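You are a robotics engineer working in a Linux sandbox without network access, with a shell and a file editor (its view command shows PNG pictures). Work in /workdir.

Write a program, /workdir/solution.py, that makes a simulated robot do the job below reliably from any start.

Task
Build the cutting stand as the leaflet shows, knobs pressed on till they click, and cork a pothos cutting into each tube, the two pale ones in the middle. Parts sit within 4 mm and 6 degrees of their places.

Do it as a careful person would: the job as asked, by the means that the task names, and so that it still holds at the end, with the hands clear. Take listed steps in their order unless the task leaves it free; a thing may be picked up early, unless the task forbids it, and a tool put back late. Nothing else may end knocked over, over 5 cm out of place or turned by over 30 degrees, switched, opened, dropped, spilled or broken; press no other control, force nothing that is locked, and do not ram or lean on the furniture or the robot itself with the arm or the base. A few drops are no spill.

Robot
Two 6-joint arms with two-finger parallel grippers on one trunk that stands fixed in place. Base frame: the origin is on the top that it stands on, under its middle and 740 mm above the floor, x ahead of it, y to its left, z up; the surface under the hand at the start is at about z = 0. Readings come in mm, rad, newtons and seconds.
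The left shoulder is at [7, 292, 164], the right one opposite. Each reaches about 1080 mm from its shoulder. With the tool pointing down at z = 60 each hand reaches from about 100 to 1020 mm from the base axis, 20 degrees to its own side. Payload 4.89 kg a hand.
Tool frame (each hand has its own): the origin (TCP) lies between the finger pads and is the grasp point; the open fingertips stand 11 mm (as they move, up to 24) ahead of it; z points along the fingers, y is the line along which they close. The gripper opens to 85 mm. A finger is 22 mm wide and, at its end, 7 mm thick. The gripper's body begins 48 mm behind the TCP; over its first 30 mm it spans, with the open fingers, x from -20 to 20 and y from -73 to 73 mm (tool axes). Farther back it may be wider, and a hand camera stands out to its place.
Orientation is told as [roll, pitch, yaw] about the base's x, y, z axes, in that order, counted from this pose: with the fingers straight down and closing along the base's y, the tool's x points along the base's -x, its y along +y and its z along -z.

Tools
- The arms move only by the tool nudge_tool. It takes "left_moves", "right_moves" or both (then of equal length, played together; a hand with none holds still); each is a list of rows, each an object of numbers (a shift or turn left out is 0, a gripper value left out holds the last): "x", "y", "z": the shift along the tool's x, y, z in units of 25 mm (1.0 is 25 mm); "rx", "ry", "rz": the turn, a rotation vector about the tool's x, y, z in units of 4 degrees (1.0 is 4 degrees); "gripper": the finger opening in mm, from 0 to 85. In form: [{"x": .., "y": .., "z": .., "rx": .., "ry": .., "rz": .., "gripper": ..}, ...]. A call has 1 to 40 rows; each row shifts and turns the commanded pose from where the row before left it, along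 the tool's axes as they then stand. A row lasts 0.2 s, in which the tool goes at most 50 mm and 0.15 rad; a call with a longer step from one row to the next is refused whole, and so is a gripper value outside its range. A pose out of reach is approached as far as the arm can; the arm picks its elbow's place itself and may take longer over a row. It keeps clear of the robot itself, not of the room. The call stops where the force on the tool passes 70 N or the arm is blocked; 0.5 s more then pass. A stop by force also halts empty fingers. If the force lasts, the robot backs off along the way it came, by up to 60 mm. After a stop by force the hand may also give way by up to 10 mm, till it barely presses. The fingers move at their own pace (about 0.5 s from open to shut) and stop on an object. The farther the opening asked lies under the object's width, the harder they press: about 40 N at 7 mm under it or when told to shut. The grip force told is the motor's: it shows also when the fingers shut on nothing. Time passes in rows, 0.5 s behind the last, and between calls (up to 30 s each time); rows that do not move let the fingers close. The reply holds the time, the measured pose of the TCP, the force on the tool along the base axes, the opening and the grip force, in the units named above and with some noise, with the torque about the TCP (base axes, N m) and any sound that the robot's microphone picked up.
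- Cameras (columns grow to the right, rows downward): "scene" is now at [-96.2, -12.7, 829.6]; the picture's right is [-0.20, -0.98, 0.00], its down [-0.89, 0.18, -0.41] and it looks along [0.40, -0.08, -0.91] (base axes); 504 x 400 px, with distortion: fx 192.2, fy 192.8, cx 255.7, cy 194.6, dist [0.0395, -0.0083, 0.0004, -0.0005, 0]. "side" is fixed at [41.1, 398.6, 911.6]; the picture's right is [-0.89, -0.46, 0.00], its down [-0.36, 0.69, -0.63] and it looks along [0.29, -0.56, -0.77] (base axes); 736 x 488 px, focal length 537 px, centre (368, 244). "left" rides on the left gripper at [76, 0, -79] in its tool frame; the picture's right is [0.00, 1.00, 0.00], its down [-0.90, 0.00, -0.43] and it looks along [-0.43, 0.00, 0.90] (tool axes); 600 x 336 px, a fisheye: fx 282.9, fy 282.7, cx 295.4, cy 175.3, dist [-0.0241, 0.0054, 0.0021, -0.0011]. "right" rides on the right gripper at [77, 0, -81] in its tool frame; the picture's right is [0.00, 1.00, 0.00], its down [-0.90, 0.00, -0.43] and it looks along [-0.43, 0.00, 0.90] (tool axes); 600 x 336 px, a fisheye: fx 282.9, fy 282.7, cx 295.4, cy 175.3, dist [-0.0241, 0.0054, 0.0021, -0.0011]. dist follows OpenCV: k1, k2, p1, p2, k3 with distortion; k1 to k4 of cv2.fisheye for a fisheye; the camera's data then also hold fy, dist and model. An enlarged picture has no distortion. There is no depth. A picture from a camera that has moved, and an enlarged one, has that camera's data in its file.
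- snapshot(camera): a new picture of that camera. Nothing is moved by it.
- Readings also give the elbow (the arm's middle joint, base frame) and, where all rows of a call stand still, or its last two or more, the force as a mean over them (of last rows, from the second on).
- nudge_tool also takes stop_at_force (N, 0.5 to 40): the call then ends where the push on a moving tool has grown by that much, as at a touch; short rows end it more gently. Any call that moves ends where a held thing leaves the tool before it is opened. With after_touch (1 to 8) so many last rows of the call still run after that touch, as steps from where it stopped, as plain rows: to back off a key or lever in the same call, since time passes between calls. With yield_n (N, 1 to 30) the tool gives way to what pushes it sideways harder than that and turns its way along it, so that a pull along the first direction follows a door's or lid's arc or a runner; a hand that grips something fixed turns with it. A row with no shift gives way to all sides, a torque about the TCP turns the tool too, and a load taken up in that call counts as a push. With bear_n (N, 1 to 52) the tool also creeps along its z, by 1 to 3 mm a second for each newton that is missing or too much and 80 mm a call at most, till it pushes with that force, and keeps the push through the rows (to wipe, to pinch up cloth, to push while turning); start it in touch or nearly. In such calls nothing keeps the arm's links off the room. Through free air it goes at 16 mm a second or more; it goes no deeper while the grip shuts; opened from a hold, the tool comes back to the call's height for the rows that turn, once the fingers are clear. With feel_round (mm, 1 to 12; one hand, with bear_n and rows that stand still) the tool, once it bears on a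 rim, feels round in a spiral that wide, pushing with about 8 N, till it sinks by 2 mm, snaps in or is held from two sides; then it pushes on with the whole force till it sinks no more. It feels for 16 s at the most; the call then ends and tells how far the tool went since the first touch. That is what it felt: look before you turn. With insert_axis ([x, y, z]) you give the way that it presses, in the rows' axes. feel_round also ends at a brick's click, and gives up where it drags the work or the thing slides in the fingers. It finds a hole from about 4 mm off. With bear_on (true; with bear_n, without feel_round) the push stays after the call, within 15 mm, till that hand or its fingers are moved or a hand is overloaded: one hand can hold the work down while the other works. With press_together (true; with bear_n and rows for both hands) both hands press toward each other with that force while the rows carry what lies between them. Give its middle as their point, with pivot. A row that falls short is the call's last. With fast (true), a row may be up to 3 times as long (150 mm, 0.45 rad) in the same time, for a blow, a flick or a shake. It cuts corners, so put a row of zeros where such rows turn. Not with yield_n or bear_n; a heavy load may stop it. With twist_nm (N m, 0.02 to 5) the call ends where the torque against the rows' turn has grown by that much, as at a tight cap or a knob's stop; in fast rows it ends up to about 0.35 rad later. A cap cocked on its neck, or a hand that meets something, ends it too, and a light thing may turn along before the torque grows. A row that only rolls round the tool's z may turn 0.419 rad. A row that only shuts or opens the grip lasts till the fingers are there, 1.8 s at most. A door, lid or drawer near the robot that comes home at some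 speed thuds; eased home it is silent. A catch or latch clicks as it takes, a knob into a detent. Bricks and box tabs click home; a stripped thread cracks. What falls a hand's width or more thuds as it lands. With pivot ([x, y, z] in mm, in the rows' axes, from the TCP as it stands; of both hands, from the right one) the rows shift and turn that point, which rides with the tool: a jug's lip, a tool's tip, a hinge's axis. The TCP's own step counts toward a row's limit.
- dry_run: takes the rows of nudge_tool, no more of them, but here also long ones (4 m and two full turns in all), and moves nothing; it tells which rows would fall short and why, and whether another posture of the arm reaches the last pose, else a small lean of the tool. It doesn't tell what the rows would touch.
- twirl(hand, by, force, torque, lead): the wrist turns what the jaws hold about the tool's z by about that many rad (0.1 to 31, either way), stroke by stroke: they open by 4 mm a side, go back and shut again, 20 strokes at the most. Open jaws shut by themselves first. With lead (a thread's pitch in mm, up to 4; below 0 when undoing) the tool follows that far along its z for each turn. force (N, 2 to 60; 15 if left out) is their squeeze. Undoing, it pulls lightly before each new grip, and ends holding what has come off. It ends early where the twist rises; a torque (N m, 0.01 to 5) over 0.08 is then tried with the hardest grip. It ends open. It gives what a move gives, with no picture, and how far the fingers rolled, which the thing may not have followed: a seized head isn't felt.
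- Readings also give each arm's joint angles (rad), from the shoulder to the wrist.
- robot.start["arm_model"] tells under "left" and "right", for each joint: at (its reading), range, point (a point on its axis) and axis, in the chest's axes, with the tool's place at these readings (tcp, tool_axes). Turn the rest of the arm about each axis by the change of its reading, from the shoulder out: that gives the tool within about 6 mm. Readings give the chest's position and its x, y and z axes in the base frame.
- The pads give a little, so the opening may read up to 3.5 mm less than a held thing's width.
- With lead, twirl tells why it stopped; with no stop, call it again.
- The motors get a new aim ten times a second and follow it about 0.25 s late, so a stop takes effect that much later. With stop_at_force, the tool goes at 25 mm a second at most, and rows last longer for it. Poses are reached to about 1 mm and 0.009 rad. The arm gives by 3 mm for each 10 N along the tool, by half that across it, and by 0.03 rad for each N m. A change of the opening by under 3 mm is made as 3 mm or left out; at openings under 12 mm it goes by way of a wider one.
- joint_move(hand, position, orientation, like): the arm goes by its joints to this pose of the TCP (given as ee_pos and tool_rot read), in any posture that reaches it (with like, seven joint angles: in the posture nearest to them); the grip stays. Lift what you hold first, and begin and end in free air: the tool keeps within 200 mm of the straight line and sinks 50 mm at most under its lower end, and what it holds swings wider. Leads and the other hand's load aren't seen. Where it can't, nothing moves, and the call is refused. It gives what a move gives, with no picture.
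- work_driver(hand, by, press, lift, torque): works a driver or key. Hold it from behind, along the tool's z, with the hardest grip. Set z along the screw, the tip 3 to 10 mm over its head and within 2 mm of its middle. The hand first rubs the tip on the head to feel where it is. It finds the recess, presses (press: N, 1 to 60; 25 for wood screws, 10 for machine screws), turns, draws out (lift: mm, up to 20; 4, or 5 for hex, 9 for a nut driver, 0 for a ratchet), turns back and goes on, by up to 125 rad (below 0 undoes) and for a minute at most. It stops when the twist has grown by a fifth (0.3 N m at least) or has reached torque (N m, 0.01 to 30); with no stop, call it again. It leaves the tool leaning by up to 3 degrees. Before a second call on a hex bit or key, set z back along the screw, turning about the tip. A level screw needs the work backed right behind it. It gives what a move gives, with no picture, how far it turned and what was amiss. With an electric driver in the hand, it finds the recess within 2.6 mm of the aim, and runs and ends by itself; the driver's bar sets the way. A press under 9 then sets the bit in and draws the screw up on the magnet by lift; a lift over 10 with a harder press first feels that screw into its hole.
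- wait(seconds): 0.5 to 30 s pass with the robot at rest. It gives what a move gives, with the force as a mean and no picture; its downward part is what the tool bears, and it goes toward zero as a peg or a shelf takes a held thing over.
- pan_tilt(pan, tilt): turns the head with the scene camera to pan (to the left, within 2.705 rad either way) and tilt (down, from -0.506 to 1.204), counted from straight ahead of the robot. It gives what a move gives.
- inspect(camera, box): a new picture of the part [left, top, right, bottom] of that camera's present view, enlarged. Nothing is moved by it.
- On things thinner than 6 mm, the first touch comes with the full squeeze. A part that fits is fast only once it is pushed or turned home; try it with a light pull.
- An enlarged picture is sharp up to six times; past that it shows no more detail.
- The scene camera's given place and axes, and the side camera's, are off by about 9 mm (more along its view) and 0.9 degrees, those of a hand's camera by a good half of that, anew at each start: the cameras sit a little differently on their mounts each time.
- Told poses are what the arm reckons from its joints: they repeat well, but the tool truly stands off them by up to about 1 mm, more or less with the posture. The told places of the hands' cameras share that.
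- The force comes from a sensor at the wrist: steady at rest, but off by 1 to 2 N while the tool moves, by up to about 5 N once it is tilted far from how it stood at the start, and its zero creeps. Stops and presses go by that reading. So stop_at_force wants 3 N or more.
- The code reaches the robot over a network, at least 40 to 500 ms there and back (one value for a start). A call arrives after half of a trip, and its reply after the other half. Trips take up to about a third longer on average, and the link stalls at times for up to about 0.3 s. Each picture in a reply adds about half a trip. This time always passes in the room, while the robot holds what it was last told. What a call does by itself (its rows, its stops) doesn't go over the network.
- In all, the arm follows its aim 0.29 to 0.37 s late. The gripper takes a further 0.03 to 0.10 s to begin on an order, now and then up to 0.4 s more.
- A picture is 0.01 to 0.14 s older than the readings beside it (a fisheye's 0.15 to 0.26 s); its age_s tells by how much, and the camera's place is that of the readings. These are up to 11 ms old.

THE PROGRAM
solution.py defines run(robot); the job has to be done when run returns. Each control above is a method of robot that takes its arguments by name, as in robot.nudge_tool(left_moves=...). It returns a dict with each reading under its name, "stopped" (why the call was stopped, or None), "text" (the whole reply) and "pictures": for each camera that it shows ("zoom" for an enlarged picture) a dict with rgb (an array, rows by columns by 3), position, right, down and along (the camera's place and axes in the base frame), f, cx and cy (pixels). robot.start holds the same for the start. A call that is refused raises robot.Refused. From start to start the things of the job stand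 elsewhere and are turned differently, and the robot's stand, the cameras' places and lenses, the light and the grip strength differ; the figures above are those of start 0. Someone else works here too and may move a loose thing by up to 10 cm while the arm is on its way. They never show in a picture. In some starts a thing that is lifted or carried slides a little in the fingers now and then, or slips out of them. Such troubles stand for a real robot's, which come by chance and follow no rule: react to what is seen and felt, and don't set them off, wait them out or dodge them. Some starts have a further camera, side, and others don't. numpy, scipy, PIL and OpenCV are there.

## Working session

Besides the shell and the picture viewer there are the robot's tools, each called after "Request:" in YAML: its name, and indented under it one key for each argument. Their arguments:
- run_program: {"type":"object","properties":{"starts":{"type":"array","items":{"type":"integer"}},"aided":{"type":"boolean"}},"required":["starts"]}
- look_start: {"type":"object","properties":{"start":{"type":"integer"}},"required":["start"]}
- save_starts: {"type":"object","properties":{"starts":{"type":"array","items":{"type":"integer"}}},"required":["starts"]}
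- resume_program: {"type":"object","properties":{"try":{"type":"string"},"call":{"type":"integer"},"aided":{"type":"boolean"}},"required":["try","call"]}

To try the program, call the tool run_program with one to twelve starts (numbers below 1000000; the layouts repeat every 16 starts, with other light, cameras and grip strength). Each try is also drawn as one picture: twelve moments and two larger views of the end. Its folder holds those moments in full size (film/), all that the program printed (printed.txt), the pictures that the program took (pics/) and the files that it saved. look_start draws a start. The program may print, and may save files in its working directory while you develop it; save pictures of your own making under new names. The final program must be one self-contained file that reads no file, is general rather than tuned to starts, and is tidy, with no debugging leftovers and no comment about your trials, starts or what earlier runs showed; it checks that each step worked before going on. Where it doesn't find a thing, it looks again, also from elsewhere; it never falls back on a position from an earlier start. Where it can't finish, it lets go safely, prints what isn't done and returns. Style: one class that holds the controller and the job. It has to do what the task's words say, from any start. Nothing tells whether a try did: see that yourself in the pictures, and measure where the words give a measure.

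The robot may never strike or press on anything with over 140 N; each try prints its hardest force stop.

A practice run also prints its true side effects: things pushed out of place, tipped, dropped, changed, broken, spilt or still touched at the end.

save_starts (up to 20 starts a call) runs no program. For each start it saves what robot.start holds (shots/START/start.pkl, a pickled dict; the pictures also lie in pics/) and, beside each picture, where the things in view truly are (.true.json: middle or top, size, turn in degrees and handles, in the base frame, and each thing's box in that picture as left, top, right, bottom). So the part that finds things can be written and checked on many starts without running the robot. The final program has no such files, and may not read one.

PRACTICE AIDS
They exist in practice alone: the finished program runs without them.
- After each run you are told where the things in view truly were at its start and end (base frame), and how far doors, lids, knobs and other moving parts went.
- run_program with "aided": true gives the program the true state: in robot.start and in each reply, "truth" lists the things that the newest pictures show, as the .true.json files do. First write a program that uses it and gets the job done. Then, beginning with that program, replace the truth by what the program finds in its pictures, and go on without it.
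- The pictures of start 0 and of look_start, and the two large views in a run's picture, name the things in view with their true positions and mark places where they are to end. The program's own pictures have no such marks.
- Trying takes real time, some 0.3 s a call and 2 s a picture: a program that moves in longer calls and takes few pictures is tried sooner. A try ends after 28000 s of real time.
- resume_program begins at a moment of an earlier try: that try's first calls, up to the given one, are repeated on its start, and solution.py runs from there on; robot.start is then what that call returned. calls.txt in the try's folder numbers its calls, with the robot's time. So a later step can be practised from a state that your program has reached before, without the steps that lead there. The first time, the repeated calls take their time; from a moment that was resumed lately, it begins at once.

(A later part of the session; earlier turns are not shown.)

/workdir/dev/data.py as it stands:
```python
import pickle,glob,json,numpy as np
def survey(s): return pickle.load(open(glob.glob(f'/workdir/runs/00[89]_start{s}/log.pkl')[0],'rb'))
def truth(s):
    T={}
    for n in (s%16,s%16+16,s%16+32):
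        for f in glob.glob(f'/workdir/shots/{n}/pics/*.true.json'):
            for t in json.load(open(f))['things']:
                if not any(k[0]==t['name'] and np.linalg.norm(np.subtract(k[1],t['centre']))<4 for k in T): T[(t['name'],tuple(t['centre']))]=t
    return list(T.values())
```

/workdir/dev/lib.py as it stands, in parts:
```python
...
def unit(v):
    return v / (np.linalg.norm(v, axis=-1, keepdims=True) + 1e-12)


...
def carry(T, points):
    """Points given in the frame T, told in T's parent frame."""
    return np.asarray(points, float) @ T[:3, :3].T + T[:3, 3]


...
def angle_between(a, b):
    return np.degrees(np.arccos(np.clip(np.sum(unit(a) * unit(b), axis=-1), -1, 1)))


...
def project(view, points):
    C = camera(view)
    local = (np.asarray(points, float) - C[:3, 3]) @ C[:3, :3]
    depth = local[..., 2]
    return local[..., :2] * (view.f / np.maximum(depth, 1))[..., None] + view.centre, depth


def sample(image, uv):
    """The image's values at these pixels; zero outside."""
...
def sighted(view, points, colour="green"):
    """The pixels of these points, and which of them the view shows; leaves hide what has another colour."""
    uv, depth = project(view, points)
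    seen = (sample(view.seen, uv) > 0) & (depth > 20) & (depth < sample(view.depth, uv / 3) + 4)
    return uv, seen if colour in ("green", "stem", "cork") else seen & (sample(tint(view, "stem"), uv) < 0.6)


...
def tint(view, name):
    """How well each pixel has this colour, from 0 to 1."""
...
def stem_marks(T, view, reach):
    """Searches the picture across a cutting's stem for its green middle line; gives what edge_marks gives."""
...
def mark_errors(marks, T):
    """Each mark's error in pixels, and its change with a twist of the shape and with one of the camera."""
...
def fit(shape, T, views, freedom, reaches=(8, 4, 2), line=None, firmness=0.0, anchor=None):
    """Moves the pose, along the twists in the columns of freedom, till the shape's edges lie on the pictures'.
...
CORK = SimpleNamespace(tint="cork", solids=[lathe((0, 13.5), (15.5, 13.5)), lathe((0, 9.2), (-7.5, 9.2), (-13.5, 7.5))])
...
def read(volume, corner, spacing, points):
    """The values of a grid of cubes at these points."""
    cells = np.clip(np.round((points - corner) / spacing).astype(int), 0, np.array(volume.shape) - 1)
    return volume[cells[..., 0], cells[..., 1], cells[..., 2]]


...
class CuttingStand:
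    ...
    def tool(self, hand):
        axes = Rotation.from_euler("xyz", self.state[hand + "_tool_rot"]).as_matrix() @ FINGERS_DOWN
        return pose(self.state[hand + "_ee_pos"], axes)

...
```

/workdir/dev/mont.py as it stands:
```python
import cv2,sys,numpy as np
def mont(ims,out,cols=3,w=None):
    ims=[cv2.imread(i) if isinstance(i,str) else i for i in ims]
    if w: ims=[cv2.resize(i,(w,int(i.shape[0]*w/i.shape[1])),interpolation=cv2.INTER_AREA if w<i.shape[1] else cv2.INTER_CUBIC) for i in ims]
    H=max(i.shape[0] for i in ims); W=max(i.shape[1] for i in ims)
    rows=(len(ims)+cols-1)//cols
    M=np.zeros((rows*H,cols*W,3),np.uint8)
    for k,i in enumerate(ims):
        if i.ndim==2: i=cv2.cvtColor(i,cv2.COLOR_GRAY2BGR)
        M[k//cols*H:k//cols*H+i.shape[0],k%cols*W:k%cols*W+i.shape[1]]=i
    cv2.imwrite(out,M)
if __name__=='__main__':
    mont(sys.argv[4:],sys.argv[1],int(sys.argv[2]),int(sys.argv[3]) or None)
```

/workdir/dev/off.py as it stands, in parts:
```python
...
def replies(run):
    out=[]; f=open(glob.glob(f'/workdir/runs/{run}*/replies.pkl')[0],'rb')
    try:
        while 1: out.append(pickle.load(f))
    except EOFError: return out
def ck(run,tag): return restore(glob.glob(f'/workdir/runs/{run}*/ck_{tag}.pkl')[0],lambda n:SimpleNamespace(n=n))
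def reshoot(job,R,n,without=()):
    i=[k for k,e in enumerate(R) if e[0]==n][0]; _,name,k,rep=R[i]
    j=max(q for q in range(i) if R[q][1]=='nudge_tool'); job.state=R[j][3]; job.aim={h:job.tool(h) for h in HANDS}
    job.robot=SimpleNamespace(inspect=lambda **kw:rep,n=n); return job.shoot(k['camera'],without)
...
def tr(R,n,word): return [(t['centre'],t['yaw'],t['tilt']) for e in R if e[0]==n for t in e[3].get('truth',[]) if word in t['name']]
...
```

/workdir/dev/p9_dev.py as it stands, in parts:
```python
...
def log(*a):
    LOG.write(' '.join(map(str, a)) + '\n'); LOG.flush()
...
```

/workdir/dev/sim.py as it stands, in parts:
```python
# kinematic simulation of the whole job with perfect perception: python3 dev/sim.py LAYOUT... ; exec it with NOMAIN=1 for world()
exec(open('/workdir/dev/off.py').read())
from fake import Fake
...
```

View /workdir/v/a.png

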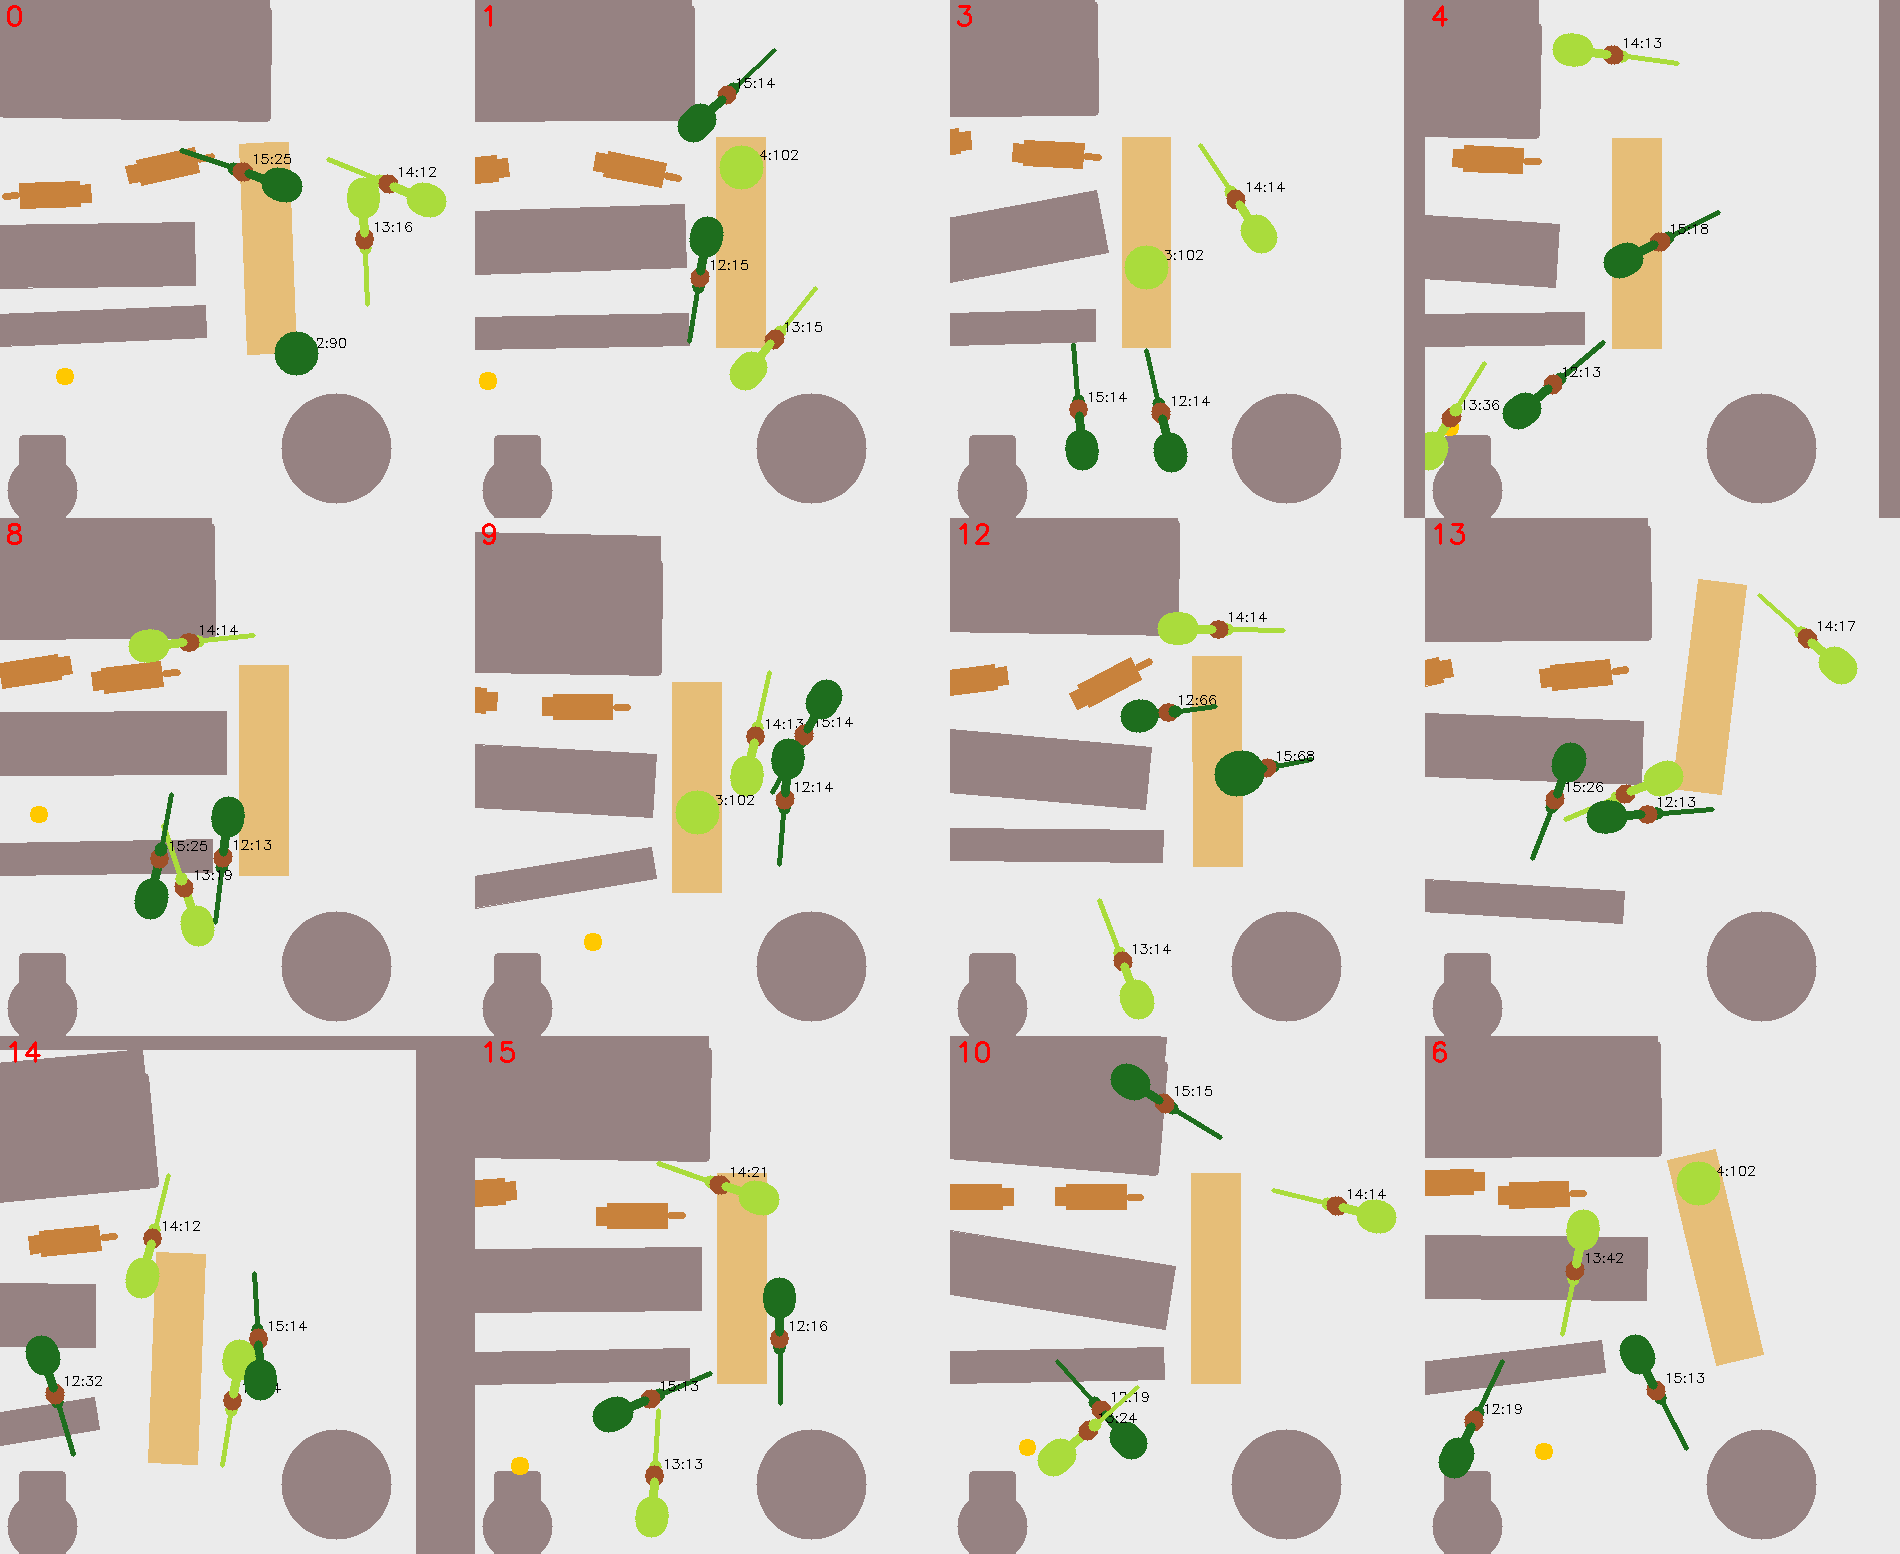

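```bash
cd /workdir; cat > /tmp/h.py <<'E'
exec(open('/workdir/dev/off.py').read())
import re
def stem_end(T, view):
    heights = np.arange(-125, -45, 0.5)
    uv, seen = sighted(view, carry(T, np.outer(heights, Z)))
    across = unit(uv[-1] - uv[0])[::-1] * (1, -1) * view.f / project(view, carry(T, -80 * Z))[1]
    green = sample(tint(view, "green"), uv[:, None] + np.arange(-7, 7.1, 0.5)[:, None] * across)
    ridge = green[:, 8:-8].max(1) - np.minimum(green[:, 0], green[:, -1])
    return heights[np.argmin(np.cumsum((ridge - 0.5) * seen))], seen.mean()
ims=[]
for run in ('027','031_start0','031_start2'):
    R=replies(run); job=ck(run,'stock'); job.blocks={k:v for k,v in job.blocks.items() if k in('trunk','top')}
    for l in open(glob.glob(f'/workdir/runs/{run}*/log.txt')[0]):
        m=re.match(r'  HOLD(0?) cutting \d+ (\d+) (.*)',l)
        if not m: continue
        n=int(m[2]); held=np.vstack([np.reshape(eval(m[3]),(3,4)),[0,0,0,1]]); hand=[e for e in R if e[0]==n][0][2]['camera']
        v=reshoot(job,R,n); T=job.tool(hand)@held
        sm=stem_marks(T,v,3); err=mark_errors(sm,T)[0]*project(v,carry(T,sm.local))[1]/v.f
        Tc,sh=fit(CORK,T,[v],np.r_[T[:3,2],0,0,0][:,None],(5,3,2))
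        t=min(tr(R,n,'pothos') or tr(R,n-1,'pothos'),key=lambda t:np.linalg.norm(t[0]-T[:3,3]))
        print(run[-3:],n,m[1] or ' ',hand[0],'tilt',round(angle_between(held[:3,2],-Z)),'end',stem_end(T,v),'lat',np.round(err[[0,len(err)//2,-1]],1) if len(err) else None,'w %.2f'%sm.weight.mean(),'cork %.1f %.2f'%((Tc-T)[:3,3]@T[:3,2],sh),'dtilt %.0f'%(t[2]-angle_between(T[:3,2],Z)),np.round(t[0]-T[:3,3]))
E
python3 /tmp/h.py
```

```text
027 65 0 r tilt 135 end (np.float64(-125.0), np.float64(0.46875)) lat None w nan cork 0.3 0.54 dtilt 1 [ 3.  3. -3.]
027 201 0 l tilt 78 end (np.float64(-87.0), np.float64(0.7)) lat [0.7 0.1 0.6] w 1.00 cork 0.3 0.39 dtilt -1 [-4.  5.  1.]
027 324 0 l tilt 68 end (np.float64(-88.0), np.float64(0.86875)) lat [-0.8 -1.3 -0.6] w 1.00 cork -1.4 0.42 dtilt 0 [ 1. -5.  0.]
027 327   l tilt 68 end (np.float64(-87.5), np.float64(0.86875)) lat [-0.1 -0.6 -0.6] w 1.00 cork -1.3 0.26 dtilt -0 [ 0. -1.  5.]
027 353 0 r tilt 78 end (np.float64(-91.0), np.float64(0.6375)) lat [-0.4  0.5  0.4] w 1.00 cork -3.7 0.39 dtilt 2 [-1.  3. -6.]
027 357   r tilt 78 end (np.float64(-91.5), np.float64(0.30625)) lat [0.4 0.8 0.9] w 1.00 cork 0.9 0.54 dtilt 2 [ 1.  7. -2.]
027 386 0 r tilt 78 end (np.float64(-89.0), np.float64(0.66875)) lat [0.5 1.6 1. ] w 1.00 cork -1.0 0.44 dtilt 0 [ 5.  1. -1.]
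027 389   r tilt 78 end (np.float64(-89.5), np.float64(0.66875)) lat [1.2 1.7 0.5] w 0.98 cork 0.0 -1.00 dtilt 3 [2. 7. 1.]
027 418 0 r tilt 110 end (np.float64(-125.0), np.float64(0.51875)) lat [ 0.  -0.6 -0.3] w 1.00 cork 0.0 0.53 dtilt -1 [-2.  5.  1.]
027 439 0 r tilt 55 end (np.float64(-89.5), np.float64(1.0)) lat [-0.8 -1.1 -0.7] w 1.00 cork -2.0 0.53 dtilt -0 [-4.  0.  0.]
027 442   r tilt 55 end (np.float64(-89.0), np.float64(1.0)) lat [-0.6 -1.   0.1] w 0.59 cork -1.2 0.44 dtilt -0 [-0.  1.  4.]
rt0 89 0 r tilt 110 end (np.float64(-59.5), np.float64(0.5875)) lat [ 2.4  4.9 -3.5] w 0.69 cork -6.0 0.05 dtilt -5 [ -1. -15.  -7.]
rt0 337 0 r tilt 68 end (np.float64(-88.5), np.float64(0.93125)) lat [1.7 1.9 3.4] w 1.00 cork -1.3 0.39 dtilt 0 [-1.  2.  3.]
rt0 340   r tilt 68 end (np.float64(-88.5), np.float64(0.94375)) lat [1.  1.5 2.8] w 1.00 cork -2.0 0.42 dtilt 1 [-4. -0. -0.]
rt0 356   r tilt 73 end (np.float64(-45.5), np.float64(0.90625)) lat [ 3.3 -5.8 -4.5] w 0.09 cork 4.2 0.46 dtilt 60 [ 15. -10.   2.]
rt0 372   r tilt 73 end (np.float64(-73.0), np.float64(0.575)) lat [-4.6 -4.6  2.4] w 0.00 cork -3.5 0.29 dtilt 83 [  7. -14.  12.]
rt0 413 0 r tilt 110 end (np.float64(-125.0), np.float64(0.13125)) lat [-0.9 -1.4 -1.1] w 1.00 cork 1.3 0.35 dtilt -0 [ 5. -1. -1.]
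rt0 434 0 l tilt 78 end (np.float64(-88.5), np.float64(0.8)) lat [-0.8 -1.4 -1. ] w 1.00 cork -0.6 0.33 dtilt 0 [ 6.  0. -2.]
rt0 438   l tilt 78 end (np.float64(-86.0), np.float64(0.80625)) lat [0.1 0.  1.1] w 1.00 cork 0.6 0.19 dtilt 1 [4. 4. 2.]
rt0 454   l tilt 76 end (np.float64(-78.0), np.float64(0.8125)) lat [-0.5 -0.1 -4.5] w 0.89 cork 0.0 -1.00 dtilt 5 [ 0. -6. 11.]
rt0 461   l tilt 82 end (np.float64(-77.0), np.float64(0.75625)) lat [ 0.9  0.4 -4.5] w 0.91 cork 0.0 0.00 dtilt 1 [ 2.  3. 11.]
rt0 468   l tilt 78 end (np.float64(-83.5), np.float64(0.8625)) lat [ 0.2 -0.   0.9] w 1.00 cork 0.4 0.46 dtilt 3 [6. 4. 5.]
rt0 501 0 l tilt 62 end (np.float64(-87.5), np.float64(1.0)) lat [-0.6 -1.3 -0.7] w 1.00 cork 0.6 0.42 dtilt -0 [ 4.  3. -2.]
rt0 504   l tilt 62 end (np.float64(-87.0), np.float64(1.0)) lat [-0.8 -1.4 -1.1] w 1.00 cork 0.7 0.24 dtilt 1 [-2. -6.  1.]
rt0 521   l tilt 64 end (np.float64(-79.5), np.float64(1.0)) lat [ 0.2  0.1 -4.7] w 0.95 cork 4.5 0.00 dtilt 1 [ 0. -4.  9.]
rt0 528   l tilt 62 end (np.float64(-87.5), np.float64(1.0)) lat [-0.2  0.9  2.8] w 1.00 cork 0.4 0.42 dtilt 4 [-2. -7.  1.]
rt0 545   l tilt 62 end (np.float64(-87.0), np.float64(1.0)) lat [1.3 2.1 3.9] w 1.00 cork -0.1 0.48 dtilt 3 [4. 5. 1.]
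rt0 579 0 r tilt 62 end (np.float64(-87.5), np.float64(1.0)) lat [0.6 0.2 0.9] w 1.00 cork 0.9 0.42 dtilt -1 [ 4.  4. -1.]
rt0 582   r tilt 62 end (np.float64(-105.5), np.float64(1.0)) lat [-0.8 -1.5 -0.1] w 1.00 cork 0.7 0.11 dtilt -0 [-2. -6.  1.]
rt2 65 0 r tilt 90 end (np.float64(-87.0), np.float64(0.58125)) lat [0.6 0.5 1.5] w 1.00 cork -0.1 0.47 dtilt -1 [-4.  4. -0.]
rt2 262 0 l tilt 68 end (np.float64(-88.5), np.float64(0.85625)) lat [ 0.1 -0.3  0. ] w 1.00 cork -1.1 0.47 dtilt 1 [ 1.  5. -1.]
rt2 265   l tilt 68 end (np.float64(-88.0), np.float64(0.85625)) lat [-0.6 -1.  -0.6] w 0.95 cork -1.2 0.34 dtilt 1 [ 1. -0.  5.]
rt2 272   l tilt 64 end (np.float64(-75.0), np.float64(0.91875)) lat [-0.6 -3.3 -5. ] w 1.00 cork 0.3 0.26 dtilt 7 [ 2. -3.  6.]
rt2 279   l tilt 69 end (np.float64(-87.0), np.float64(0.84375)) lat [1.3 0.4 0.4] w 0.99 cork -0.2 0.46 dtilt 1 [-0. -2.  6.]
rt2 286   l tilt 64 end (np.float64(-74.5), np.float64(0.93125)) lat [-0.2 -3.5 -5.9] w 1.00 cork 0.6 0.44 dtilt 8 [ 2. -3.  6.]
rt2 293   l tilt 69 end (np.float64(-87.5), np.float64(0.84375)) lat [ 1.3  0.1 -0.1] w 1.00 cork -0.0 0.46 dtilt 2 [-1. -2.  6.]
rt2 300   l tilt 63 end (np.float64(-57.0), np.float64(0.95)) lat [-0.6 -4.2 -6.8] w 0.87 cork 0.2 0.38 dtilt 8 [ 2. -3.  6.]
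rt2 307   l tilt 69 end (np.float64(-87.0), np.float64(0.8375)) lat [1.2 0.2 0.2] w 0.99 cork 0.0 0.44 dtilt 1 [-1. -2.  6.]
rt2 333 0 r tilt 68 end (np.float64(-88.0), np.float64(0.78125)) lat [-1.1 -1.4 -0.8] w 1.00 cork -0.4 0.52 dtilt -0 [-0. -6.  0.]
rt2 336   r tilt 68 end (np.float64(-87.0), np.float64(0.76875)) lat [ 0.3 -0.1  0.6] w 1.00 cork -0.3 0.35 dtilt -0 [ 1. -1.  5.]
rt2 361 0 r tilt 78 end (np.float64(-87.0), np.float64(0.70625)) lat [-0.7 -0.5 -1.3] w 1.00 cork -0.2 0.40 dtilt -1 [ 0. -0.  5.]
rt2 364   r tilt 78 end (np.float64(-86.5), np.float64(0.7)) lat [ 0.2  0.4 -0.4] w 1.00 cork -0.6 0.15 dtilt 1 [-4. -3.  1.]
rt2 396 0 r tilt 55 end (np.float64(-88.0), np.float64(1.0)) lat [0.3 0.1 0.8] w 1.00 cork -0.9 0.41 dtilt -0 [ 3. -0. -0.]
rt2 416 0 r tilt 62 end (np.float64(-87.5), np.float64(1.0)) lat [-0.3  0.3 -0. ] w 1.00 cork 0.0 0.37 dtilt -1 [-6.  1. -2.]
rt2 419   r tilt 62 end (np.float64(-88.5), np.float64(0.9875)) lat [0.4 0.9 0.2] w 1.00 cork 0.2 0.29 dtilt 1 [ 4. -4.  1.]
rt2 444 0 r tilt 62 end (np.float64(-87.5), np.float64(0.99375)) lat [0.9 0.7 1.1] w 1.00 cork -0.5 0.49 dtilt -0 [ 0.  6. -0.]
rt2 447   r tilt 62 end (np.float64(-89.0), np.float64(0.99375)) lat [ 1.  -0.4  1.1] w 0.50 cork -0.7 0.40 dtilt -0 [-0.  1.  6.]/tmp/h.py:21: RuntimeWarning: Mean of empty slice.
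  print(run[-3:],n,m[1] or ' ',hand[0],'tilt',round(angle_between(held[:3,2],-Z)),'end',stem_end(T,v),'lat',np.round(err[[0,len(err)//2,-1]],1) if len(err) else None,'w %.2f'%sm.weight.mean(),'cork %.1f %.2f'%((Tc-T)[:3,3]@T[:3,2],sh),'dtilt %.0f'%(t[2]-angle_between(T[:3,2],Z)),np.round(t[0]-T[:3,3]))
numpy/_core/_methods.py:144: RuntimeWarning: invalid value encountered in divide
  ret = ret.dtype.type(ret / rcount)
```

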